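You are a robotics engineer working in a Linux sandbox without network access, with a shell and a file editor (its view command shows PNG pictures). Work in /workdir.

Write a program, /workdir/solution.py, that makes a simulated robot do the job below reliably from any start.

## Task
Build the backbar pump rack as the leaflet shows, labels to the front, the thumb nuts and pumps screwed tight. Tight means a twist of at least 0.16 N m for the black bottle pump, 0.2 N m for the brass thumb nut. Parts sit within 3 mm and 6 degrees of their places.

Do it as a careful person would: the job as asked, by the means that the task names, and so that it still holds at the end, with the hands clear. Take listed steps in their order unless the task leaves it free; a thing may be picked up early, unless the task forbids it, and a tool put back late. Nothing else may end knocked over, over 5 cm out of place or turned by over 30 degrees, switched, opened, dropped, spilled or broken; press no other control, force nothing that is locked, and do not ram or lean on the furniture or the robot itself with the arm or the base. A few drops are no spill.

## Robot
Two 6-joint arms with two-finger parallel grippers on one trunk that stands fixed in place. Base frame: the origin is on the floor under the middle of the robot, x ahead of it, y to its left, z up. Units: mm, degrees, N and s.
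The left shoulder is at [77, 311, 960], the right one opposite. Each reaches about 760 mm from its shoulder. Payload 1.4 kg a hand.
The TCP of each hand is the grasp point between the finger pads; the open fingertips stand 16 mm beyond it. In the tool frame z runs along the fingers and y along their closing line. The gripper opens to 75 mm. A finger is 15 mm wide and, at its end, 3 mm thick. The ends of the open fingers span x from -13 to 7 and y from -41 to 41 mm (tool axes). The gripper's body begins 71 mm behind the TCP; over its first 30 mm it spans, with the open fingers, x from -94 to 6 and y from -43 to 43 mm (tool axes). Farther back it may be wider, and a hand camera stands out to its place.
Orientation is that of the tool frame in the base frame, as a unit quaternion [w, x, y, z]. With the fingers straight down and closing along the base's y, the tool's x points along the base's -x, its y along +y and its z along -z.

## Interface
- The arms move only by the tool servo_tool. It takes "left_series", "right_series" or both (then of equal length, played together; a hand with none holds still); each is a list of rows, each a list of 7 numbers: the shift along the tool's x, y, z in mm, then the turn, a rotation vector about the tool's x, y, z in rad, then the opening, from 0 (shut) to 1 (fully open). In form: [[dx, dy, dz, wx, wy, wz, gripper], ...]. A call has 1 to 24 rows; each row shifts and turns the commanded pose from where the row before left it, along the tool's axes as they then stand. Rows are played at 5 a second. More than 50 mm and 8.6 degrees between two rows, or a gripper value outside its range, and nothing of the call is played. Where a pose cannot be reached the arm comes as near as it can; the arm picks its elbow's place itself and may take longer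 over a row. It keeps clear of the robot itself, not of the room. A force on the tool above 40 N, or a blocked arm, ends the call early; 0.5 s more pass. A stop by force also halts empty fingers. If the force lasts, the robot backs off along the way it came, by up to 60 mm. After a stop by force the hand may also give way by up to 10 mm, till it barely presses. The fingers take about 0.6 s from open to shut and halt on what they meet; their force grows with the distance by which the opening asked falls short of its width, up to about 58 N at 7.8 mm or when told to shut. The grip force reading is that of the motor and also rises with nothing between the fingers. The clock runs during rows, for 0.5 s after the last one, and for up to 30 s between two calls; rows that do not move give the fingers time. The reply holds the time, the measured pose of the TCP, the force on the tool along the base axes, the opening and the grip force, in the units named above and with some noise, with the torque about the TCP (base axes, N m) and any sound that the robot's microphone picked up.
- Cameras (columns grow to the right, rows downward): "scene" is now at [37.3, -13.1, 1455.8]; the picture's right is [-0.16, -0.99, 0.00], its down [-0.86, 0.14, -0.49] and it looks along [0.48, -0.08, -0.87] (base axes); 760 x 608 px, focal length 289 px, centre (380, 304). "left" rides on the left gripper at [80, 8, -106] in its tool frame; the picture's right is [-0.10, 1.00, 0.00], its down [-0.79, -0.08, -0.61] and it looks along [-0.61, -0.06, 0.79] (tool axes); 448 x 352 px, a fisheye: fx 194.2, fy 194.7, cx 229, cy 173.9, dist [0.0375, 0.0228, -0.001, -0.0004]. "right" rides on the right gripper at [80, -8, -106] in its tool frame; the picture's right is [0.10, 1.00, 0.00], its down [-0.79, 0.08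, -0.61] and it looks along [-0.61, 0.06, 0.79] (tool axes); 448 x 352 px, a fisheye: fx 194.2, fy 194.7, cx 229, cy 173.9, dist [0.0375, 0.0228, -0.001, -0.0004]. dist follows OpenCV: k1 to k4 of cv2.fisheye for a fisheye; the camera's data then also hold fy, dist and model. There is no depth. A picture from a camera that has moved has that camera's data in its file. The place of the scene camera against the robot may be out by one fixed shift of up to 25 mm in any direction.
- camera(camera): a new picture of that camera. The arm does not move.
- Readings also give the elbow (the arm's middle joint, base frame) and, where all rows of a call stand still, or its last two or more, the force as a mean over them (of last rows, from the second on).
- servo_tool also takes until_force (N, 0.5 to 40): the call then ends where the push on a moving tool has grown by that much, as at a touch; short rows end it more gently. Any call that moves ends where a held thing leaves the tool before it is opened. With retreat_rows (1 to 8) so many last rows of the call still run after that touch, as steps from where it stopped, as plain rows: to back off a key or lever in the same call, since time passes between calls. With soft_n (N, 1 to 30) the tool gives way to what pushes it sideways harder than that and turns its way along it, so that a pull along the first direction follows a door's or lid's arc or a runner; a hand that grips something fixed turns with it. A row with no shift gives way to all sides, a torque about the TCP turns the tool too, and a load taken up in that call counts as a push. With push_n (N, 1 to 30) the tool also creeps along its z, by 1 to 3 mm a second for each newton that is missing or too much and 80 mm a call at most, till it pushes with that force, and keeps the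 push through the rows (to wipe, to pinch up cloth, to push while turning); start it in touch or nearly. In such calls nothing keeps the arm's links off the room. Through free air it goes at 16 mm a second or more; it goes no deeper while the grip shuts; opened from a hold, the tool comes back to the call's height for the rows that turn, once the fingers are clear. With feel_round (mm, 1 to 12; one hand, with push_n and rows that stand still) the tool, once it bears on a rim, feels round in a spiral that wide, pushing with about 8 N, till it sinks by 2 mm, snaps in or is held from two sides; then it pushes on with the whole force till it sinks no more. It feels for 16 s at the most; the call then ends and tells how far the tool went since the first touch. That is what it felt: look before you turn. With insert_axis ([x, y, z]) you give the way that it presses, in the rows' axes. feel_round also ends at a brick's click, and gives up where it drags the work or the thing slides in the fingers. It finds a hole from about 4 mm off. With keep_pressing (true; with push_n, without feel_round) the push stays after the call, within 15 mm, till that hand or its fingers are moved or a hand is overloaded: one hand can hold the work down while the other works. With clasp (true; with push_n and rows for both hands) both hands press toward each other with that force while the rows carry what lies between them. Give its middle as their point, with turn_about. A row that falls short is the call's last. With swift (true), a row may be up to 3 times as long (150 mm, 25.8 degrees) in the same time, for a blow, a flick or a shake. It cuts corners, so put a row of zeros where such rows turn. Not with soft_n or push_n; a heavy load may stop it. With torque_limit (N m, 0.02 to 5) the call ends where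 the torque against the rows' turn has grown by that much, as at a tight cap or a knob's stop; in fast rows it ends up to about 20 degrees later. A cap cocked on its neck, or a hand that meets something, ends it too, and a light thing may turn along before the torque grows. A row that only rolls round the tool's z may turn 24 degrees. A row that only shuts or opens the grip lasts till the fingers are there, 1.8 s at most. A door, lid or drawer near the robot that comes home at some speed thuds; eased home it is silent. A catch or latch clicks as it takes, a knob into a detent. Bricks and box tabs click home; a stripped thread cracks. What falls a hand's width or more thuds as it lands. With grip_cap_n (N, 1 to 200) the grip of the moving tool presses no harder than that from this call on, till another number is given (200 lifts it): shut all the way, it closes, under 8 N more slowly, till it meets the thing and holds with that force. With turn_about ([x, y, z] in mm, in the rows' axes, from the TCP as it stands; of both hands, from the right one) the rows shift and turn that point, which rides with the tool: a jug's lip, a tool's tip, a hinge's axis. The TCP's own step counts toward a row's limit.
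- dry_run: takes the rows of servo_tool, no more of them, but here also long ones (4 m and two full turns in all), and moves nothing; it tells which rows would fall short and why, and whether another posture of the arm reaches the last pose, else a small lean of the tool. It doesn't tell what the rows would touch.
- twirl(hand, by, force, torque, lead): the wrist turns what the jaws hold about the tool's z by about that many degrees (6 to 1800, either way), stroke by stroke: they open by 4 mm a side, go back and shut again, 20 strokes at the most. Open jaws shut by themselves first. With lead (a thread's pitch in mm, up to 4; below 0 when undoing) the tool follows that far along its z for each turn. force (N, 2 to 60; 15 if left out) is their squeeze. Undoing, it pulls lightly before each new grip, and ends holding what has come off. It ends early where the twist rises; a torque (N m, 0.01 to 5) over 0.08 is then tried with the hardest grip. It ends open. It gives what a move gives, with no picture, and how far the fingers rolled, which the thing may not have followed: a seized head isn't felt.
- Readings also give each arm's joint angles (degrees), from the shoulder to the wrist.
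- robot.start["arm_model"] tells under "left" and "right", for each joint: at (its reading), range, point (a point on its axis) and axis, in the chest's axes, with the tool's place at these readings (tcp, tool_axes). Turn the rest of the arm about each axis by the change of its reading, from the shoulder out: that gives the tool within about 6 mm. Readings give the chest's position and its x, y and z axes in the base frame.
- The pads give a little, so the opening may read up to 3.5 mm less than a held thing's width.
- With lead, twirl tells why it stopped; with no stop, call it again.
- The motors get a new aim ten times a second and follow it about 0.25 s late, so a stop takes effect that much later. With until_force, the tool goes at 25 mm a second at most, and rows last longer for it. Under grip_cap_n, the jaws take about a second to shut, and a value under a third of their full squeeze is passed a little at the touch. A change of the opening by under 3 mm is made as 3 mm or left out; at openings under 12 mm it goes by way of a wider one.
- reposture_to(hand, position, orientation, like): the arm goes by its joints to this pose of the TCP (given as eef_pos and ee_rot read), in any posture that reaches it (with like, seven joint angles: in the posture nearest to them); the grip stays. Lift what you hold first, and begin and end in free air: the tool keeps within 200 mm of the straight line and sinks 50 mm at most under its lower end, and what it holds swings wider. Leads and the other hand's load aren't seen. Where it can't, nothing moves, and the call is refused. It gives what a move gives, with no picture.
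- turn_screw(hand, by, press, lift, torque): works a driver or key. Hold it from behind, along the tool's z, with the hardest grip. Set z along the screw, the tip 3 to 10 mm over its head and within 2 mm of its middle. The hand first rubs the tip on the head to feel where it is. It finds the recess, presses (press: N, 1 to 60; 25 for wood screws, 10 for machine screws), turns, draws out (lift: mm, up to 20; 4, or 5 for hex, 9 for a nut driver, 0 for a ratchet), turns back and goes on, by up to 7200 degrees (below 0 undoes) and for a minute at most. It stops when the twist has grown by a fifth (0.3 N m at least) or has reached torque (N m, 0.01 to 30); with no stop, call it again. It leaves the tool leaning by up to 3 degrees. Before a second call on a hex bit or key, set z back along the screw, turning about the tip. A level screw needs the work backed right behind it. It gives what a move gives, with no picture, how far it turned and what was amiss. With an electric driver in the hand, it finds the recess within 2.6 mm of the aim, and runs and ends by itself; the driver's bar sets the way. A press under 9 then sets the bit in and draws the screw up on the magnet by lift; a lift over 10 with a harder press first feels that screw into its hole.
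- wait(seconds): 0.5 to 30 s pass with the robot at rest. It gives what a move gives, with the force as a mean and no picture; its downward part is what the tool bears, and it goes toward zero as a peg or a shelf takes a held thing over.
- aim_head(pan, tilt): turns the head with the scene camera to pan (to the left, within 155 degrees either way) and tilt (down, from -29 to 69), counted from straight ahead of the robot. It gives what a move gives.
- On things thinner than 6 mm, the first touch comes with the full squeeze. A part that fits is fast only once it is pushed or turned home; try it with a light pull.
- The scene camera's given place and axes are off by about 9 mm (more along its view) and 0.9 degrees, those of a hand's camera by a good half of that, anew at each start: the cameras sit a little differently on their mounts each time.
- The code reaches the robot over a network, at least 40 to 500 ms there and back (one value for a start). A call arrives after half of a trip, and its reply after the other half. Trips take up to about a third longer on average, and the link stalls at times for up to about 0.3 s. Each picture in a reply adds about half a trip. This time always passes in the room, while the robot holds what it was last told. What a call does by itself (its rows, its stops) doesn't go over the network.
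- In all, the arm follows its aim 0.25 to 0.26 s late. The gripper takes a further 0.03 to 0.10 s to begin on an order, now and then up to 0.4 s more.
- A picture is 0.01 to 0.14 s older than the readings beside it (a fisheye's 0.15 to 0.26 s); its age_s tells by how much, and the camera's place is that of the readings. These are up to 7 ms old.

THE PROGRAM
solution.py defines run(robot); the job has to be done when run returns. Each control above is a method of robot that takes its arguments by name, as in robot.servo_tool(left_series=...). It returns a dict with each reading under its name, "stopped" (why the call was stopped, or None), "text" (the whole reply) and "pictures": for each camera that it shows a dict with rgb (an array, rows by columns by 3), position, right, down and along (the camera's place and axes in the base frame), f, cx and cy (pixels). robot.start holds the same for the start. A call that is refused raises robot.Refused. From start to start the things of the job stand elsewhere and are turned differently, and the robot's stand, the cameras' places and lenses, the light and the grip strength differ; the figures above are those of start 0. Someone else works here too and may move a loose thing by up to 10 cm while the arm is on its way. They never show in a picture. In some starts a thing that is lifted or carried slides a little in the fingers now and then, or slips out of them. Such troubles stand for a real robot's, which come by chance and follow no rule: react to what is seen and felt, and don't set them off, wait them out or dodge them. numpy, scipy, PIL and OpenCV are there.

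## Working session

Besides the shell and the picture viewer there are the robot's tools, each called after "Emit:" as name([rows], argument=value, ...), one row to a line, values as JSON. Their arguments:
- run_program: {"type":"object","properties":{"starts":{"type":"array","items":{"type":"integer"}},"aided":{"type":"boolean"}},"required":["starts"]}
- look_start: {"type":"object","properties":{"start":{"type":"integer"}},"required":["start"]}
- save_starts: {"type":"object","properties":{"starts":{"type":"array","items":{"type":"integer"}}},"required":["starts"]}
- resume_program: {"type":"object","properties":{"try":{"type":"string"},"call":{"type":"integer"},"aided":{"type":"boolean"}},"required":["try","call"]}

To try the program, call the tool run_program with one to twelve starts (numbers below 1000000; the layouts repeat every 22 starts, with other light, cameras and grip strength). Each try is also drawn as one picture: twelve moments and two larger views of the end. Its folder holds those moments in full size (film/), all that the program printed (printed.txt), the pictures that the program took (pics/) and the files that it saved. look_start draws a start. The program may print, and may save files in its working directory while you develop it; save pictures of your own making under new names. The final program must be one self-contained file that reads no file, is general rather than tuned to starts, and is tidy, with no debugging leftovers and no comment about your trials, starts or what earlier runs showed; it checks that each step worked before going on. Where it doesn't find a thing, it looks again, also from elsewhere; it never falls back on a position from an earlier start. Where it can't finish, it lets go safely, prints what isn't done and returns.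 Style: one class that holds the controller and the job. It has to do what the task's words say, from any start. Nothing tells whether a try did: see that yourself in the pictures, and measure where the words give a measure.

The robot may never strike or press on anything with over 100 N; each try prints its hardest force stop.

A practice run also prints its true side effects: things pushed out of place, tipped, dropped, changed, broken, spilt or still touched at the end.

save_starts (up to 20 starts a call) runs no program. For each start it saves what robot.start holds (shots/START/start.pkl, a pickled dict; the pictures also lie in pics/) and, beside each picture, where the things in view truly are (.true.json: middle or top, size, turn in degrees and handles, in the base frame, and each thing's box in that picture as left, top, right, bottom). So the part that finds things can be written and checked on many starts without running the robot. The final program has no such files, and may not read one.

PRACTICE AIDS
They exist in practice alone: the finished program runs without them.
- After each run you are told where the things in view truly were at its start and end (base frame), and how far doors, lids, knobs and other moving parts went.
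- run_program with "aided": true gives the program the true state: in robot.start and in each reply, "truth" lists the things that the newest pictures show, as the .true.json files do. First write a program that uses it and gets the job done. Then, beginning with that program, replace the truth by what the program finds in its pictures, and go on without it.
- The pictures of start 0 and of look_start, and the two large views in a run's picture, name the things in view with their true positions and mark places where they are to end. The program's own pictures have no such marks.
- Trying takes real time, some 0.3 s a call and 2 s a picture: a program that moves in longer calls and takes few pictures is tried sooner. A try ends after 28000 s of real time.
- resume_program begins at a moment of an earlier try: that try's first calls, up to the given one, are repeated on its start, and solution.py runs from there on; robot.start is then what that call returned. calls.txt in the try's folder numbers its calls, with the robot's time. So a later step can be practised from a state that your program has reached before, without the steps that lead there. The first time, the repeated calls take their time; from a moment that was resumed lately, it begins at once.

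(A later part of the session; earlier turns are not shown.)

```bash
cd /workdir && sed -n 1,240p src/70_handling.py
```

```text
    # -------------------------------------------------------------- keeping track

    def match(self, names, views, *spreads, carried=(), least=0.3):
        """Moves parts together to where the views show them; tells whether they were seen there.

        All but the first may also shift a little by themselves. A later spread is tried if the fit is poor.
        """
        best, top = [], least
        for k, spread in enumerate(spreads):
            trials, shots = [copy_of(self.parts[name]) for name in names], [copy.copy(view) for view in views]
            loose = ([(trials, shift(*trials[0].pose[:3, 3]), spread)] + [([trial], trial.pose, PLAY) for trial in trials[1:]]
                     + [([view], shift(*view.pose[:3, 3]), JITTER) for view in shots if len(views) > 1])
            share, count, doubt = fit(loose, trials, shots, self.blockers(*names) + list(carried))
            self.say("match", names[0], len(views), share, count.sum(), to_twist(inverse(self.parts[names[0]].pose) @ trials[0].pose), doubt[:3])
            score = share @ count / max(count.sum(), 10) - 0.08 * k
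            if score > top:
                best, top = trials, score
            if top > 0.55:
                break
        for trial in best:
            self.parts[trial.name].pose = trial.pose
        return bool(best)

    def confirm(self, name, views):
        """Locates a part from some views; tells whether the last one shows it by itself."""
        spread = np.array([2, 2, 0.5, 0.1, 0.1, 2]) * (1.5 if len(views) == 1 else 1)
        return self.match([name], views[-1:], spread) and self.match([name], views, (1.5, 1.5, 0.5, 0.1, 0.1, 1.5))

    def look_from(self, hand, pose):
        self.travel(hand, pose)
        return self.look(hand)

    def carried(self, hand):
        return self.tool(hand) @ self.held[hand].pose

    def holds(self, hand):
        return bool(self.held[hand]) and self.gap(hand) > max(self.held[hand].width - 4.5, 0.4)

    def has_slid(self, hand):
        held = self.held[hand]
        return (apply(inverse(held.pose), PAD) - apply(held.grip, PAD))[2] > held.how.slide or lean_of(held.grip @ held.pose) > 10

    def check_grip(self, hand, view):
        """Sees how the held part sits in the fingers; it slides down and swings more readily than it shifts."""
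        held, tool = self.held[hand], view.pose @ inverse(view.mount)
        if not self.holds(hand):
            raise Trouble(f"the {held.name} has slipped out")
        frame, trials = flat_pose(*apply(tool, PAD), yaw_of(tool @ turn(2, 90)) + 90), []
        swing = min(np.ptp(held.shape.skin, axis=0).max() / 60, 1)
        for spread in ((0.4, 0.4, 2, 0.6, 2.5 * swing, 1.5), (2, 0.6, 6, 2, 10 * swing, 3)):
            trial = Part(held.name, held.shape, tool @ held.taken)
            (share,), (count,), doubt = fit([([trial], frame, spread)], [trial], [view], self.blockers())
            self.say("in hand", held.name, share, count, to_twist(inverse(frame) @ trial.pose @ inverse(tool @ held.taken) @ frame), doubt, self.gap(hand))
            trials.append((share - 0.13 * len(trials), trial))
            if share > 0.42:
                break
        share, trial = max(trials, key=lambda pair: pair[0])
        if share < 0.2:
            raise Trouble(f"the {held.name} is not in the fingers as it was")
        held.pose = inverse(tool) @ trial.pose
        if trial is not trials[0][1]:
            held.taken = held.pose

    def sight(self, hand, host):
        """Looks at the held part, at the rack and at the part of it that is worked on."""
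        for part in map(self.parts.get, self.built[1:]):  # a part's play in its seat has to be seen again and again
            part.pose = self.place_of(part) @ from_twist(0.7 * to_twist(inverse(self.place_of(part)) @ part.pose))
        for _ in range(2):
            view, carried = self.look(hand), []
            if self.held[hand]:
                self.check_grip(hand, view)
                if self.has_slid(hand):
                    raise Trouble(f"the {self.held[hand].name} has slid in the fingers")
                carried = [Part("load", self.held[hand].shape, self.carried(hand))]
            if self.match(self.built, [view], (1.2, 1.2, 0.6, 0.12, 0.12, 0.4), (5, 5, 2, 0.3, 0.3, 1.6), carried=carried, least=0.4):
                if host != "rack":
                    self.match([host], [view], (0.6, 0.6, 0.2, 0.2, 0.2, 0.7), carried=carried)
                self.judge(hand)
                return view
        raise Trouble("the rack is not where it was")

    def viewpoints(self, hand, name, pose):
        """Tool poses from which to see a part: high above it, then on either side of the line of sight at a pose."""
        spot, others = apply(pose, PAD), self.obstacles(hand)
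        azimuth, tilt, distance = grid(ROUND[::2], (10, 25, 40, 55), (55, 90, 130, 190)).T
        poses = shift(*spot) @ pointing(azimuth, tilt) @ shift(z=-distance)
        joints, spare = self.reach(hand, poses)
        eyes, ahead = apply(poses, self.mount[hand][:3, 3]), unit(spot - apply(pose, self.mount[hand][:3, 3]))
        across, height = np.cross(ahead, unit(spot - eyes)), np.minimum(poses[:, 2, 3], eyes[:, 2] - 20)
        ease = -np.abs(joints - self.reach(hand, pose)[0]).max(1) / 180 - np.abs(joints[:, 4] - 90) ** 3 / 2e6
        worth = ease + 170 * np.linalg.norm(across, axis=1) / np.linalg.norm(spot - eyes, axis=1)
        planes = np.concatenate([p.planes(3) for p in others if p.name != name])

        def best(worth, allowed):
            return list(itertools.islice((i for i in np.argsort(-worth) if allowed[i] and spare[i] > 8
                                          and not hidden(spot[None], eyes[i], planes, own=True)[0]
                                          and clearance(self.riding(hand), poses[[i]], others)[0] > 18
                                          and self.arm_gap(hand, joints[i], others) > 10), 1))

        sides = sorted(best(worth, across[:, 2] > 0.25) + best(worth, across[:, 2] < -0.25),
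                       key=lambda i: np.abs(joints[i] - self.joints(hand)).max())
        return poses[best(ease + np.minimum(height, 160) / 40 - distance / 200, height > 80) + sides]

    # -------------------------------------------------------------- taking

    def staleness(self, name, hand, grips):
        """A penalty for grips like those that have been tried already."""
        return sum((5 * np.exp(-np.abs(grips[:, :3, 2] - tried.grip[:3, 2]).sum(1) / 0.5)
                    for tried in self.tried if (tried.name, tried.hand) == (name, hand)), np.zeros(len(grips)))

    def ease(self, hand, poses, ends):
        """How well an arm gets to rows of tool poses, of which some are the ends of its way; -inf where it doesn't."""
        joints, spare = self.reach(hand, poses)
        ease = (-10 * np.exp(-spare[:, ends].min(1).clip(0) / 30) - 6 * np.exp(-spare.min(1).clip(0) / 8)
                - np.abs(joints[..., 4] - 90).max(1) ** 3 / 1e5)
        return np.where(spare.min(1) > 2, ease, -np.inf), joints

    def plan(self, parts, goals, how):
        """The best way, of those not tried in vain, by which one of some like parts gets to one of the goal poses."""
        options = []
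        for part, hand, (k, goal) in itertools.product(parts, SIDE, enumerate(goals)):
            rows = np.flatnonzero(how.from_above(part.pose) & how.from_above(goal))
            grips = how.grips[rows]
            take, put = part.pose @ grips, goal @ shift(z=how.depth if how.torque else 0) @ grips
            last = goal @ flat_pose(0, 0, how.depth - 3, -FIRST_TWIST) @ grips if how.torque else put
            poses = np.stack([take, shift(z=15) @ take @ shift(z=-25), shift(z=how.rise(part.pose)) @ take, last, last @ shift(z=-30),
                              shift(z=how.depth + how.over + how.tail * upright(goal) + 18) @ goal @ grips, put], 1)
            ease, joints = self.ease(hand, poses, [0, 3, 6])
            ease -= how.penalties[rows] + lean_of(goal) * upright(goal) / 3 + self.staleness(part.name, hand, grips)
            options += [(ease[i], part, hand, k, rows[i], poses[i], joints[i]) for i in np.flatnonzero(np.isfinite(ease))]
        best, top = None, -np.inf
        for ease, part, hand, k, i, poses, joints in sorted(options, key=lambda o: -o[0]):
            if ease + 10 <= top:
                break
            others = self.others(part.name)
            gripper = Part("gripper", gripper_shape(round(how.openings[i]), 2), np.eye(4))
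            planes = np.concatenate([p.planes() for p in others])
            ease -= 3 * sum(hidden(apply(pose, [PAD]), apply(pose, self.mount[hand][:3, 3]), planes, own=True)[0] for pose in poses[[0, 6]])
            if ease + 10 <= top or clearance([gripper], poses[[0, 1, 3, 4]], others).min() < 0.5:
                continue
            room = min(10, *clearance([gripper], shift(z=7) @ poses, others), *(self.arm_gap(hand, q, others) for q in joints[[0, 3]]))
            if room > 1 and ease + room > top:
                best, top = Plan(part.name, hand, how.grips[i], how.widths[i], how.openings[i], k, ease + room), ease + room
                self.report = np.array([top, room, self.reach(hand, poses)[1].min(), self.reach(hand, poses[[0, 6]])[1].min()])
        return best

    def use(self, hand):
        """Parks the other hand, out of this one's way."""
        for other in SIDE:
            if other != hand and np.abs(self.joints(other) - PARKED).max() > 6:
                self.park(other)

    def take(self, plan):
        """Picks a part up."""
        name, hand, grip, width = plan[:4]
        part, how, views = self.parts[name], HANDLING[kind_of(name)], []
        self.say("plan", name, hand, self.report, yaw_of(part.pose @ grip @ turn(2, 180)), 180 - lean_of(grip), width)
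        self.use(hand)
        self.opening[hand], self.wanted = plan.opening, name
        stations = self.viewpoints(hand, name, part.pose @ grip)
        for pose in stations:
            views.append(self.look_from(hand, pose))
            if not self.confirm(name, views):  # not every side shows a part well
                views[-1] = self.look_from(hand, stations[0])
                if not self.confirm(name, views):
                    raise Trouble(f"the {name} is not where it was")
        self.travel(hand, shift(z=15) @ part.pose @ grip @ shift(z=-25))
        self.glide(hand, shift(z=13) @ part.pose @ grip, 8)
        self.match([name], views[-2:] + [self.look(hand)], (1.5, 1.5, 0.5, 0.1, 0.1, 1.5))
        self.tried.append(plan)
        self.settle(hand, part.pose @ grip, PAD, 1.5, hover=10)
        if self.settle(hand, part.pose @ grip, PAD, 1.2) > 4.5:
            raise Trouble(f"the fingers don't get round the {name}")
        seat = inverse(self.tool(hand)) @ part.pose
        self.set_opening(hand, 0, grip_cap_n=how.force)
        self.say("closed", self.gap(hand), self.reply[f"{hand}_finger_force"])
        if not max(width - 4.5, 0.4) < self.gap(hand) < width + 3:
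            raise Trouble(f"the fingers missed the {name}")
        held = self.held[hand] = Part(name, part.shape, shift(y=-apply(seat @ grip, PAD)[1]) @ seat)
        held.taken, held.source, held.how, held.seat, held.to_go = held.pose, part.pose, how, None, 0
        held.grip, held.width, held.opening = grip, width, plan.opening
        del self.parts[name]
        self.glide(hand, shift(z=how.rise(part.pose)) @ self.tool(hand), 8)
        self.check_grip(hand, self.look(hand))

    # -------------------------------------------------------------- putting

    def move_part(self, hand, pose, step=3, **options):
        self.glide(hand, pose @ inverse(self.held[hand].pose), step, **options)

    def hover(self, hand, pose, enough):
        """Brings the held part to where a dip takes it to a pose."""
        held = self.held[hand]
        length = np.ptp(held.shape.skin[:, 1])
        return self.settle(hand, pose @ inverse(held.pose), held.pose[:3, 3], enough, 9 + held.how.over, length * (length > 40))

    def enter(self, hand):
        """Feels for the mouth of its place with the held part, touch by touch, till the part goes in."""
        held, how, rim = self.held[hand], self.held[hand].how, [0.2]

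        def past_mouth():
            return (self.carried(hand) - self.place_of(held))[:3, 3] - how.depth * Z

        for touch, spot in enumerate(landing_spots(how)):
            offset = shift(*apply(turn(2, yaw_of(self.tool(hand) @ turn(2, 90)) - 90), np.r_[spot, how.depth]))
            self.hover(hand, offset @ self.place_of(held), 1.5 * how.slack)
            self.sight(hand, held.host)
            goal, inside = self.place_of(held), max(np.percentile(rim, 60) - 1.4, -2.3)
            error = self.hover(hand, offset @ goal, 0.45 * how.slack)
            for _ in range(2):
                self.dip(hand, held.pose[:3, 3], past_mouth()[2] + 5.5)
                if past_mouth()[2] < inside - 0.8 or self.trailing(hand)[1] > 1.1:
                    break
            self.say("touched", touch, spot, error, apply(turn(2, -yaw_of(self.tool(hand) @ turn(2, 90)) + 90), past_mouth()), self.trailing(hand))
            if past_mouth()[2] > inside and not how.torque:
                self.wiggle(hand, shift(z=-5) @ offset @ goal)
                self.say("wiggled", apply(turn(2, -yaw_of(self.tool(hand) @ turn(2, 90)) + 90), past_mouth()))
            rim.append(past_mouth()[2])
            if rim[-1] < inside and np.linalg.norm(past_mouth()[:2]) < 4 + how.slack + 0.1 * touch:
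                if self.take_thread(hand) if how.torque else self.lower(hand, goal):
                    self.say("entered", touch, apply(turn(2, -yaw_of(self.tool(hand) @ turn(2, 90)) + 90), past_mouth()))
                    return
                if not how.torque:
                    self.move_part(hand, shift(z=how.depth + how.over + 3) @ goal, free=False)
            for _ in range(3):
                if past_mouth()[2] < how.over + 5:
                    self.dip(hand, held.pose[:3, 3], past_mouth()[2] - how.over - 11)
        raise Trouble(f"the {held.name} doesn't go in")

    def wiggle(self, hand, pose):
        """Presses the held part toward a pose while turning it to and fro."""
        held = self.held[hand]
        swing = np.degrees(4 / np.ptp(held.shape.skin[:, 1])) * np.array([0.5, 1, 0.3, -0.4, -1, -0.4, 0])
        axis = shift(*pose[:3, 3])
        self.follow(hand, axis @ turn(2, swing) @ inverse(axis) @ pose @ inverse(held.pose), free=False)

    def take_thread(self, hand):
        """Twists the held part, and tries by a light pull whether its thread has taken.
```

```bash
cd /workdir && sed -n 241,460p src/70_handling.py
```

```text
        A pump ends facing the way that it faced when the thread took, so it is started a second time from the front.
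        """
        held, start = self.held[hand], self.carried(hand)
        stages = [0, -FIRST_TWIST] + [-yaw_of(inverse(self.place_of(held)) @ start), -FIRST_TWIST] * bool(held.how.tail)
        for first, last in zip(stages, stages[1:]):
            self.follow(hand, shift(z=-2) @ start @ turn(2, np.linspace(first, last, 10)[1:]) @ inverse(held.pose), free=False)
            self.say("stage", yaw_of(inverse(self.place_of(held)) @ self.carried(hand)), (self.carried(hand) - start)[:3, 3], self.trailing(hand))
        twisted = self.carried(hand)
        self.say("twisted", (twisted - start)[:3, 3])
        if np.linalg.norm((twisted - start)[:2, 3]) < 4.5:
            self.move_part(hand, shift(z=9.5) @ twisted, 3.5, free=False)
            rise = (self.carried(hand) - twisted)[2, 3]
            self.say("pulled", rise, self.reply[f"{hand}_ft_force"])
            if rise < 5:
                return True
        self.move_part(hand, shift(z=14) @ twisted, 4)
        self.move_part(hand, shift(z=14) @ start)
        return False

    def lower(self, hand, goal):
        """Lowers the held part from the mouth of its place; tells whether it gets to its seat."""
        stalls, fall = 0, self.held[hand].how.fall
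        for _ in range(18):
            off = (self.carried(hand) - goal)[:3, 3]
            aim = shift(*off[:2] / 2, max(off[2] - 9, -3)) @ goal
            if stalls:
                self.wiggle(hand, aim)
            else:
                self.move_part(hand, aim, 2, free=False)
            left = (self.carried(hand) - goal)[2, 3]
            self.say("lowered", to_twist(inverse(goal) @ self.carried(hand)), self.trailing(hand))
            stalls = (stalls + 1) * (left > off[2] - 1.5)
            if left < 1.2 or stalls > 2 * (left > fall):
                break
        return left < fall and np.linalg.norm((self.carried(hand) - goal)[:2, 3]) < 3 + fall / 2

    def release(self, hand):
        """Opens the fingers, once the arm has stopped pushing or pulling, so that it doesn't spring away."""
        held = self.held[hand]
        self.drive(hand, [self.joints(hand)], free=False)
        held.pose, self.parts[held.name], self.held[hand] = self.carried(hand), held, None
        self.set_opening(hand, held.opening)

    def withdraw(self, hand):
        self.glide(hand, shift(z=6) @ self.tool(hand) @ shift(z=-30), 8)

    def place_of(self, part):
        """Where a part belongs; one that has taken its thread is as far up as it still has to go."""
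        return self.parts[part.host].pose @ part.seat @ flat_pose(0, 0, max(part.to_go, 0) / 360 * part.how.pitch, part.to_go)

    def put(self, hand):
        """Carries the held part to its place, and sets it in."""
        held, how = self.held[hand], self.held[hand].how

        def over(height):
            return shift(z=how.depth + how.over + height) @ self.place_of(held) @ inverse(held.pose)

        for aside in (how.aside, 65, 130):
            station = shift(-aside) @ over(how.tail + 12 if how.tail else 24)
            seen = apply(inverse(station @ self.mount[hand]), self.place_of(held)[:3, 3])
            if -seen[1] < 0.85 * seen[2]:
                break
        self.travel(hand, station)
        self.sight(hand, held.host)
        if aside:
            self.travel(hand, over(how.tail + 12 if how.tail else 22))
        for height in (how.tail + 6, how.tail - 20, 12) if how.tail else (12,):
            self.glide(hand, over(height), 6)
        self.enter(hand)

    def seated(self, name, views):
        """Whether the views show a part that was let go in its place."""
        part = self.parts[name]
        place = part.pose = self.place_of(part)
        seen = self.match([name], views, (0.7, 0.7, 1.5, 0.7, 0.7, 0.7), (2, 2, 4, 2.5, 2.5, 3))
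        return seen and np.linalg.norm((part.pose - place)[:3, 3]) < 4 and lean_of(part.pose) < 5

    def lift_clear(self, hand):
        """Lifts the hand straight up till it is clear of everything, as far as the arm reaches."""
        poses = shift(z=np.arange(0, 141, 5.0)) @ self.tool(hand)
        poses = poses[:1 + np.cumprod(self.reach(hand, poses[1:])[1] > 0).sum()]
        gaps = clearance(self.riding(hand), poses, self.obstacles(hand), 9)
        self.drive(hand, self.reach(hand, poses[:gaps.argmax() + 1])[0])

    def set_down(self, hand, pose):
        """Leaves the held part on the table or on its support."""
        held = self.held[hand]
        how = held.how = HANDLING[kind_of(held.name)].relay
        held.seat, height = None, how.rise(pose)
        self.travel(hand, shift(z=max(height, 25) + 4) @ pose @ inverse(held.pose))
        with contextlib.suppress(Trouble):
            self.check_grip(hand, self.look(hand))
        for spot in landing_spots(how)[6:13]:
            self.hover(hand, shift(*spot, max(height - 14, 11)) @ pose, 0.8)
            if self.lower(hand, shift(*spot) @ pose):
                self.release(hand)
                held.pose = shift(*(held.pose - pose)[:2, 3]) @ pose
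                return self.withdraw(hand)
            self.move_part(hand, shift(z=max(height, 25)) @ pose, 5)
        raise Trouble(f"the {held.name} can't be set down")

    # -------------------------------------------------------------- screwing

    def free_opening(self, name):
        """The opening at which the fingers pass all round a part."""
        return round(2 * np.linalg.norm(self.parts[name].shape.skin[:, :2], axis=1).max() + 10)

    def sweep(self, name, place):
        """The hand and the grips, from first to last, of the best clockwise stroke round a place."""
        how, others, axis = HANDLING[kind_of(name)], self.others(name), shift(*place[:3, 3])
        wide, narrow = (Part("gripper", gripper_shape(w, 3), np.eye(4)) for w in (self.free_opening(name), round(how.widths[0] + 12)))
        best, top = None, -np.inf
        for hand, row in itertools.product(SIDE, np.flatnonzero(TILTS >= 25)):
            grips = how.grips[row::len(TILTS)][::-1]
            poses = axis @ grips
            joints, spare = self.reach(hand, np.stack([poses, shift(z=12) @ poses], 1))
            good = (spare.min(1) > 12) & (np.abs(joints[:, 0, 4] - 90) < 68)
            good[good] = clearance([wide], RAISED @ poses[good], others) > 2.5
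            good[good] = clearance([narrow], shift(z=3) @ poses[good], others) > 2.5
            good[good] = [self.arm_gap(hand, q, others) > 3 for q in joints[good, 0]]
            runs = ndimage.label(good)[0]
            run = np.flatnonzero(good & (runs == np.argmax(np.bincount(runs, good))))
            run = run[max(len(run) - 19, 0) // 2:][:19]
            if len(run) < 4:
                continue
            worth = (len(run) - 6 * np.exp(-spare[run, 0].min() / 25) - row / 10
                     - 2 * self.staleness(f"turning {name}", hand, grips[run]).mean())
            if how.tail:  # a stroke has to take the nozzle past a finger, and one has to be left at the end
                worth += (2 * min(len(run) - 1 - np.ptp(nozzle_zone(grips[0])) / STEP, 4)
                          + 2 * min(len(run) - 1 - first_grip(poses[run], place), 4) - 0.5 * len(run))
            if worth > top:
                best, top = (hand, grips[run]), worth
                self.report = np.array([len(run), spare[run].min(), len(run) - 1 - np.ptp(nozzle_zone(grips[0])) / STEP, len(run) - 1 - first_grip(poses[run], place)])
        if best is None:
            raise Trouble(f"no room to turn the {name}")
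        return best

    def circle(self, hand, poses, index, wide, narrow=None):
        """Opens the fingers and takes them round a part to one of some poses; with narrow they come down there to grip."""
        now = np.argmax(poses[:, :3, 2] @ self.tool(hand)[:3, 2])
        steps = np.linspace(now, index, (abs(index - now) + 3) // 2).round().astype(int)
        rows = [(self.joints(hand), opening) for opening in (0, self.gap(hand) + 10) if self.opening[hand] == 0]
        rows += [(joints, wide) for joints in self.reach(hand, RAISED @ poses[steps])[0]]
        if narrow:
            rows += zip(self.reach(hand, shift(z=np.array([3, 0])) @ poses[index])[0], (wide, narrow))
        path, openings = zip(*rows)
        self.drive(hand, np.array(path), openings=openings, swift=True)

    def twist(self, hand, poses, how):
        """Turns what the fingers have closed on as the poses turn; gives the angle, and whether it met its torque."""
        start = self.tool(hand)
        poses = shift(*-start[:3, 1] * apply(inverse(start) @ poses[0], PAD)[1]) @ poses
        sink = shift(z=-how.pitch * STEP / 360 * np.arange(1, len(poses)))
        try:
            self.follow(hand, sink @ poses[1:] @ inverse(poses[0]) @ start, free=False, torque_limit=how.torque)
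            stopped = self.reply[f"{hand}_wrist_torque"][2] > how.torque + 0.1
            self.say("turned", self.trailing(hand), self.reply[f"{hand}_wrist_torque"], self.reply[f"{hand}_ft_force"], self.gap(hand))
        except Stopped as stop:
            stopped = "torque" in str(stop) or "left the tool" in str(stop)
            if not stopped:
                raise
        return max(-wrap(yaw_of(self.tool(hand) @ inverse(start))) - 5 * stopped, 0), stopped

    def screw(self, name):
        """Turns a part that has taken its thread, stroke by stroke, till it has twice met its torque at the thread's end."""
        part, how = self.parts[name], HANDLING[kind_of(name)]
        hand, grips = self.sweep(name, self.parts[part.host].pose @ part.seat)
        self.tried.append(Plan(f"turning {name}", hand, grips[len(grips) // 2], *[None] * 4))
        self.say("sweep", hand, self.report, wrap(yaw_of(grips[0]) + 180), 180 - lean_of(grips[0]))

        def ring():
            part.pose = self.place_of(part)
            return shift(*part.pose[:3, 3]) @ grips

        front, opening, width = np.abs(grips[:, 1, 2]).argmin(), self.free_opening(name), how.widths[0]
        self.use(hand)
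        self.opening[hand] = opening
        self.travel(hand, RAISED @ ring()[front] @ shift(z=-32))
        self.glide(hand, RAISED @ ring()[front], 5)
        stops = misses = 0
        for count in range(int(2 * how.turns * 360 / STEP / (len(grips) - 1)) + 10):
            if stops or misses or count % 3 == 0 or how.tail and part.to_go < 200:
                if count:
                    self.circle(hand, ring(), front, opening)
                view = self.sight(hand, part.host)
                if how.tail:
                    ring()
                    reckoned = part.pose
                    self.match([name], [view], (0.5, 0.5, 0.7, 0, 0, 14 if stops or misses else 5))
                    part.to_go += yaw_of(inverse(reckoned) @ part.pose)
            poses = ring()
            if stops >= 2 and part.to_go < (25 if how.tail else 450):
                self.mark(f"{name} tight", hand=hand, grips=grips)
                return self.withdraw(hand)
            if stops == 4:
                break
            first = first_grip(poses, part.pose) if how.tail else 0
            self.circle(hand, poses, first, opening, width + 12)
            self.settle(hand, poses[first], PAD, 2.5)
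            self.set_opening(hand, 0, grip_cap_n=how.force)
            self.say("stroke", count, first, (self.tool(hand) - poses[first])[:3, 3], part.to_go, self.gap(hand), self.tru(name), self.tru("rack"))
            misses = (misses + 1) * (not width - 4.5 < self.gap(hand) < width + 1)
            if misses >= 3 and self.gap(hand) < width:
                self.built.remove(name)
                self.lost[name] = self.parts.pop(name).pose
                raise Trouble(f"the {name} is not on its thread")
            if misses == 0 or misses > 1 and self.gap(hand) > width:
                angle = 45 if stops else max(part.to_go, 0) + 105 / how.pitch
                angle, stopped = self.twist(hand, poses[first:][:int(angle / STEP) + 1], how)
                self.say("stroke turned", angle, stopped)
                part.to_go, stops = part.to_go - angle, (stops + 1) * stopped
        raise Trouble(f"the {name} doesn't get tight")

    def mark(self, name, **values):
        pass

    def judge(self, hand):
        pass
```

```bash
cd /workdir && cat src/72_relays.py src/75_recovery.py src/80_job.py
```

```text
    # -------------------------------------------------------------- leaving a part for a new grip

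    def room_round(self, name):
        return room_field(self.others(name), (*self.area[0] - 100, 0), (*self.area[1] + 100, 200), 12)

    def free_spots(self, name):
        """Some spots on the table, well apart, with much room round them and near a shoulder."""
        low, high = self.area + [[20], [-20]]
        spots = grid(np.arange(low[0], high[0], 15), np.arange(low[1], high[1], 15), 0)
        planes = np.concatenate([part.planes() for part in self.others(name)])
        room = np.min([((spots + z * Z) @ planes[..., :3].transpose(0, 2, 1) - planes[:, None, :, 3]).max(2).min(0) for z in (4, 16, 100)], 0)
        away = np.min([np.linalg.norm(spots - apply(self.base[hand], shoulder(hand)) * [1, 1, 0], axis=1) for hand in SIDE], 0)
        worth, chosen = np.where(room > 24, np.minimum(room, 90) - np.abs(away - 400) / 5, -np.inf), []
        while len(chosen) < 12 and np.isfinite(worth.max()):
            chosen.append(spots[worth.argmax()])
            worth[np.linalg.norm(spots - chosen[-1], axis=1) < 65] = -np.inf
        return [shift(*spot) for spot in chosen]

    def rest_poses(self, name, rests, room):
        """Poses in which a part could be left with room round it; a pump stands only in a hole of the stand."""
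        how, poses = HANDLING[kind_of(name)], []
        spots = self.free_spots(name) + [self.parts["rack"].pose @ shift(PAN_X, y, BASE_TOP) for y in (-45, 0, 45)]
        holes = [self.parts["stand"].pose @ shift(x * STAND_PITCH, 0, STAND_TOP) for x in (-1, 0, 1)]
        for rest in rests:
            body = how.shape.skin[apply(rest, how.shape.skin)[:, 2] > -1]
            for spot in holes if how.tail and upright(rest) else spots:
                turned = spot @ turn(2, ROUND[::4]) @ rest
                points = apply(shift(z=12) @ turned, body)
                on_table = np.all((points[..., :2] > self.area[0] - 20) & (points[..., :2] < self.area[1] + 20), (1, 2))
                poses += list(turned[on_table & (np.minimum(room.at(points), room.at(points - 8 * Z) + 7).min(1) > 7.5)])
        return np.reshape(poses, (-1, 4, 4))

    def rough_ease(self, poses, how, room):
        """For each pose of a part, each hand and each grip, about how well the hand gets there; -inf where it doesn't."""
        ease = np.full((len(poses), len(SIDE), len(how.grips)), -np.inf, np.float32)
        skins = np.array([gripper_shape(round(opening), 2).skin for opening in how.openings], np.float32)
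        for (i, pose), (j, hand) in itertools.product(enumerate(poses), enumerate(SIDE)):
            rows = np.flatnonzero(how.from_above(pose))
            tools = pose @ how.grips[rows]
            worth = self.ease(hand, np.stack([tools, shift(z=15) @ tools @ shift(z=-25), shift(z=how.rise(pose)) @ tools], 1), [0])[0]
            rows, tools, worth = (values[np.isfinite(worth)] for values in (rows, tools, worth))
            points = apply(tools, skins[rows])
            clear = (points[..., 2].min(1) > 0.5) & (room.at(points).min(1) > -1.5)
            ease[i, j, rows[clear]] = (worth + room.at(points + 7 * Z).min(1).clip(None, 8) / 2 - 4)[clear]
        return ease

    def plan_relay(self, parts, goals, how, direct):
        """A plan that leaves one of some like parts where it is easiest to get on to a goal, and that pose.

        What each pose is worth is reckoned roughly, from the goals backward over up to three more relays.
        """
        relay, best, top = how.relay, None, direct.worth + 6 if direct else -np.inf
        for part in parts:
            room = self.room_round(part.name)
            stops = self.rest_poses(part.name, how.rests[:1] if upright(part.pose) else how.rests, room)
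            ready = upright(stops) | (not how.stands)
            worth, there = np.full(len(stops), -np.inf), self.rough_ease(stops, relay, room)
            last = self.rough_ease(shift(z=how.depth) @ goals, how, room).max(0) - how.penalties + 10
            worth[ready] = (self.rough_ease(stops[ready], how, room) + last).max((1, 2))
            for _ in range(3 * bool(len(stops))):
                onward = (there + worth[:, None, None]).max(0) - relay.penalties - RELAY_COST
                worth = np.maximum(worth, (there + onward).max((1, 2)))
            here = self.rough_ease([part.pose], relay, room) - relay.penalties - [self.staleness(part.name, hand, relay.grips) for hand in SIDE]
            total, found = worth + (there + here).max((1, 2)) / 2, 0
            for k in [k for k in np.argsort(-total)[:40] if np.isfinite(total[k])]:
                first = found < 6 and self.plan([part], stops[[k]], relay)
                if first:
                    second = ready[k] and self.plan([Part(part.name, part.shape, stops[k])], goals, how)
                    value = max(second.worth if second else -np.inf, worth[k] - RELAY_COST) + min(first.worth, 4) / 2 - 2
                    found += 1
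                    if value > top:
                        best, top = (first, stops[k]), value
        self.say("relay", top, best and to_twist(best[1]))
        return best

    def put_away(self, hand):
        """Puts what the hand holds back where it stood, or else leaves it wherever that is easiest."""
        held, room = self.held[hand], self.room_round(None)
        how = copy.copy(HANDLING[kind_of(held.name)].relay)
        how.grips, how.openings, how.closing = inverse(held.pose)[None], [held.opening], np.ones(1, bool)
        poses = np.r_[[held.source], self.rest_poses(held.name, how.rests, room)]
        worth = self.rough_ease(poses, how, room)[:, list(SIDE).index(hand), 0] + 8 * upright(poses)
        worth[0] += 6 if lean_of(held.source) < 3 else -10
        self.set_down(hand, poses[worth.argmax()])

    # -------------------------------------------------------------- finding a part again

    def search_box(self, name, views, low, high, cell):
        """Fields over a box that tell where a part's colours show and where there is room for it."""
        shape, known = SHAPES[name.rstrip(" 123")], [part for part in self.others(name) if part.shape.colour]
        fields = {s.colour: colour_field(views, s.colour, known, low, high, cell) for s in (shape, shape.trim) if s}
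        room = fields["room"] = room_field(known, np.subtract(low, 12), high, 30)
        room.values = np.minimum(room.values, room.points[..., 2])
        return shape, fields

    def sightings(self, name, views, near):
        """A few poses, far apart, at which the views suggest a part; first those round a spot."""
        low, high = self.area + [[-50], [50]]
        for reach in (190, 1000):
            shape, fields = self.search_box(name, views, (*np.maximum(low, near[:2] - reach), -4), (*np.minimum(high, near[:2] + reach), 165), 4)
            field = fields[shape.colour]
            for _ in range(2):
                score, pose = likely_poses(shape, fields, SIX_WAYS, 2)[0]
                self.say("sighting", name, score, to_twist(pose))
                if score > 0.08:
                    yield pose
                field.values[room_field([Part(name, shape, pose)], field.low, field.points[-1, -1, -1] + 1, 20).values < 20] = 0.1

    def identify(self, name, views):
        """Finds how a part lies near where it is thought to be; tells whether the views bear that out."""
        part, blockers = self.parts[name], self.blockers(name)
        inner, planes = shell(part.shape)[0], np.concatenate([p.planes() for p in blockers])
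        spot, size = apply(part.pose, inner.mean(0)), np.linalg.norm(part.shape.skin - inner.mean(0), axis=1).max()

        def flaws(view):
            covered = hidden(apply(part.pose, inner), view.pose[:3, 3], np.r_[planes, view.blind], own=True).mean()
            return abs(np.log(np.linalg.norm(view.pose[:3, 3] - spot) / (1.5 * size + 70))) + 2 * covered

        views = sorted((view for view in views if view.inside(view.project(spot))), key=flaws)[:9]
        shape, fields = self.search_box(name, views, np.maximum(spot - size - 20, (-1e3, -1e3, -2)), spot + size + 20, 2 + (size > 60))
        swing, trials = 140 / np.hypot(*np.ptp(shape.skin, axis=0)[[[1, 0, 0], [2, 2, 1]]]), []
        for pose in [part.pose] + [pose for _, pose in likely_poses(shape, fields, SIX_WAYS, 3)[:12]]:
            pieces = [Part(name, s, pose) for s in (shape, shape.trim) if s]
            for spread in (2.5, 1):
                loose = (pieces, pieces[0].pose @ shift(*inner.mean(0)), spread * np.r_[1, 1, 1, swing])
                share, count, _ = fit([loose], pieces, views[:5], blockers, 2)
            trials.append((share @ count / max(count.sum(), 10), contrast(shape, fields, pieces[0].pose[None])[0], count.sum(), pieces[0].pose))
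        self.trials = trials
        share, score, count, pose = max(trials, key=lambda trial: trial[0] * np.sqrt(max(trial[1], 0) * trial[2]))
        self.say("identified", name, share, score, count, to_twist(pose))
        if share > 0.33 and score > 0.1:
            part.pose = pose
            self.orient(part, views)
            return True
        return False

    def orient(self, part, views):
        """Settles what an outline leaves open: which way a nozzle or a print faces, and whether the part lies flat."""
        how, blockers = HANDLING[kind_of(part.name)], self.blockers(part.name)
        if how.tail:
            self.find_turn(part, views[:5], np.arange(0, 360, 22.5))

        def worth(pose):
            shown = part.shape.printed and print_shown(Part(part.name, part.shape, pose), views, blockers)
            self.say("  twin", shown, pose[2, 2])
            return (0.12 if shown is None else shown) + 0.02 * pose[2, 2]

        part.pose = max(part.pose @ how.twins, key=worth)
        rest = max(np.r_[how.rests, SIX_WAYS], key=lambda rest: rest[2, :3] @ part.pose[2, :3])
        middle, tip = shift(*apply(part.pose, shell(part.shape)[0].mean(0))), np.cross(part.pose[:3, :3] @ rest[2, :3], Z)
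        if np.linalg.norm(tip) * np.ptp(part.shape.skin, axis=0).max() < 2.5:
            part.pose = middle @ from_twist(np.r_[0, 0, 0, np.degrees(tip)]) @ inverse(middle) @ part.pose
        part.pose = shift(z=-min(apply(part.pose, part.shape.skin)[:, 2].min(), 0)) @ part.pose

    def inspect(self, name, views):
        """Takes close views of where a part is thought to be, and identifies it in these and some others."""
        part, close = self.parts[name], []
        spot = apply(part.pose, shell(part.shape)[0].mean(0))
        for hand in sorted(SIDE, key=lambda hand: np.linalg.norm(apply(self.base[hand], shoulder(hand)) - spot)):
            toward = spot - apply(self.base[hand], shoulder(hand))
            pose = shift(*spot[:2], max(spot[2], 25) + 15) @ pointing(np.degrees(np.arctan2(toward[1], toward[0])), 35)
            self.use(hand)
            self.opening[hand] = OPEN
            for station in self.viewpoints(hand, name, pose):
                with contextlib.suppress(Trouble):
                    close.append(self.look_from(hand, station))
            if len(close) > 2:
                break
        views += close
        return self.identify(name, views)

    def search(self, name, views):
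        """Looks for a lost part, however it may lie, where it was last known and wherever its colours show."""
        shape, last = SHAPES[name.rstrip(" 123")], self.lost[name]
        stood = [part.pose for part in [self.parts.pop(name, None)] if part]
        for pose in itertools.chain(stood, self.sightings(name, views, last[:3, 3])):
            self.parts[name] = Part(name, shape, pose)
            if self.inspect(name, views):
                del self.lost[name]
                self.wanted = None if self.wanted == name else self.wanted
                return
            del self.parts[name]

    # -------------------------------------------------------------- the job

    def fetch(self, names, host, seats):
        """Picks one of some like parts up by a grip that suits a seat, if need be after leaving it elsewhere for a new grip."""
        how, goals = HANDLING[kind_of(names[0])], self.parts[host].pose @ seats
        for relays in range(6):
            parts = [self.parts[name] for name in names if name in self.parts]
            if not parts:
                raise Trouble(f"the {names[0]} is not in sight")
            parts = [part for part in parts if lean_of(part.pose) > 8] or parts
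            plan = self.plan([part for part in parts if upright(part.pose) or not how.stands], goals, how)
            poor = plan is None or plan.worth < (-3 if how.stands else -12) - 3 * relays
            relay = poor and self.plan_relay(parts, goals, how, plan)
            if not relay:
                break
            first, spot = relay
            names, fallen = [first.name], not upright(self.parts[first.name].pose)
            self.take(first)
            self.set_down(first.hand, spot)
            if fallen and not self.inspect(first.name, []):
                raise Trouble(f"the {first.name} is not where it was left")
        if relay or plan is None:
            raise Trouble(f"no grip takes the {names[0]} to its place")
        self.take(plan)
        self.held[plan.hand].host, self.held[plan.hand].seat = host, seats[plan.goal]
        return plan.hand

    def place(self, hand, seat):
        """Sets the held part in its place and lets go of it."""
        part = self.held[hand]
        self.put(hand)
        self.release(hand)
        part.seat, part.to_go = seat, max(360 * part.how.turns - FIRST_TWIST, 0)
        self.built.append(part.name)
        self.withdraw(hand)
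        if not part.how.torque:
            part.pose = self.place_of(part)
            if not self.seated(part.name, [self.sight(hand, part.host)]):
                raise Trouble(f"the {part.name} doesn't sit in its place")

    def build(self, names, host, seats):
        """One step of the leaflet. After a trouble it goes on with a part that is still held well, or else looks the table over."""
        names, how = [name for name in names if name not in self.built], HANDLING[kind_of(names[0])]
        for attempt in range(10):
            try:
                hand = next((h for h in SIDE if attempt % 2 and self.holds(h) and self.held[h].seat is not None and not self.has_slid(h)), None)
                if hand:
                    self.lift_clear(hand)
                elif attempt:
                    self.recover(names, attempt)
                if not any(name in self.built for name in names):
                    self.place(hand or self.fetch(names, host, seats), seats[0])
                if how.torque:
                    self.screw(self.built[-1])
                return
            except Trouble as trouble:
                self.say("TROUBLE", trouble)
                self.mark(f"trouble {len(self.built)} {attempt}")
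                last = trouble
        raise last

    def free_hand(self, hand):
        """Puts away what the hand still holds, and parks it."""
        held = self.held[hand]
        if self.holds(hand):
            self.lift_clear(hand)
            self.put_away(hand)
        elif np.abs(self.joints(hand) - PARKED).max() > 6:
            if held:
                self.lost[held.name], self.held[hand] = self.carried(hand), None
            if self.opening[hand] == 0:
                self.drive(hand, [self.joints(hand)] * 2, False, openings=[0, min(self.gap(hand) + 14, OPEN)])
            if clearance(self.riding(hand), [self.tool(hand)], self.obstacles(hand))[0] < 12:
                with contextlib.suppress(Trouble):
                    self.withdraw(hand)
        self.opening[hand] = self.gap(hand)
        self.park(hand)

    def find_again(self, names, views):
        """Looks for a part that has been moved but still stands; the other parts named have gone with it."""
        part, riders = self.parts[names[0]], [self.parts.pop(name) for name in names[1:]]
        for height, reach in itertools.product((part.pose[2, 3], 0), (140, 260)):
            with contextlib.suppress(Trouble):
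                self.find(part.name, views, height, part.pose[:2, 3], (reach, reach), least=0.06)
                break
        for rider in riders:
            rider.pose, self.parts[rider.name] = self.parts[part.name].pose @ inverse(part.pose) @ rider.pose, rider
        return self.parts[part.name] is not part

    def recover(self, names, attempt):
        """Frees the hands and finds everything anew; the named parts are those of the step that is under way."""
        for hand in SIDE:
            self.free_hand(hand)
        views = [view for hand in SIDE for view in self.take_tour(hand, 8 * (attempt % 3 - 1))]
        if not self.match(self.built, views, (3, 3, 1, 0.1, 0.1, 1), (12, 12, 1, 0.1, 0.1, 5), least=0.45):
            self.find_again(self.built, views)
        self.match(["holder"], views, (2, 2, 0.5, 0, 0, 1.5), (15, 15, 0.5, 0, 0, 8))
        for name in names:
            if name in self.built and not self.parts[name].how.torque and not self.seated(name, views):
                self.built.remove(name)
        for name in [n for n in self.parts if n not in self.built and any(kind in n for kind in HANDLING)]:
            if not (self.match([name], views, (2, 2, 1, 0.2, 0.2, 2)) or not self.lost and self.find_again([name], views)):
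                self.lost[name] = self.parts[name].pose
        for name in sorted(self.lost, key=lambda name: list(HANDLING).index(kind_of(name))):
            self.search(name, views)
        if self.wanted in self.parts and self.wanted not in self.built:
            self.inspect(self.wanted, views)

    def run(self):
        steps, trouble = assembly_steps(), None
        try:
            self.survey()
            while steps:
                self.build(*steps[0])
                del steps[0]
        except Trouble as error:
            trouble = error
        for hand, _ in itertools.product(SIDE if self.parts else (), range(2)):
            with contextlib.suppress(Trouble):
                self.free_hand(hand)
        if trouble:
            print(f"Stopped: {trouble}. Not done: {', '.join(names[0].rstrip(' 1') for names, _, _ in steps)}.")
        else:
            print("The rack is built.")


def run(robot):
    RackBuilder(robot).run()
```

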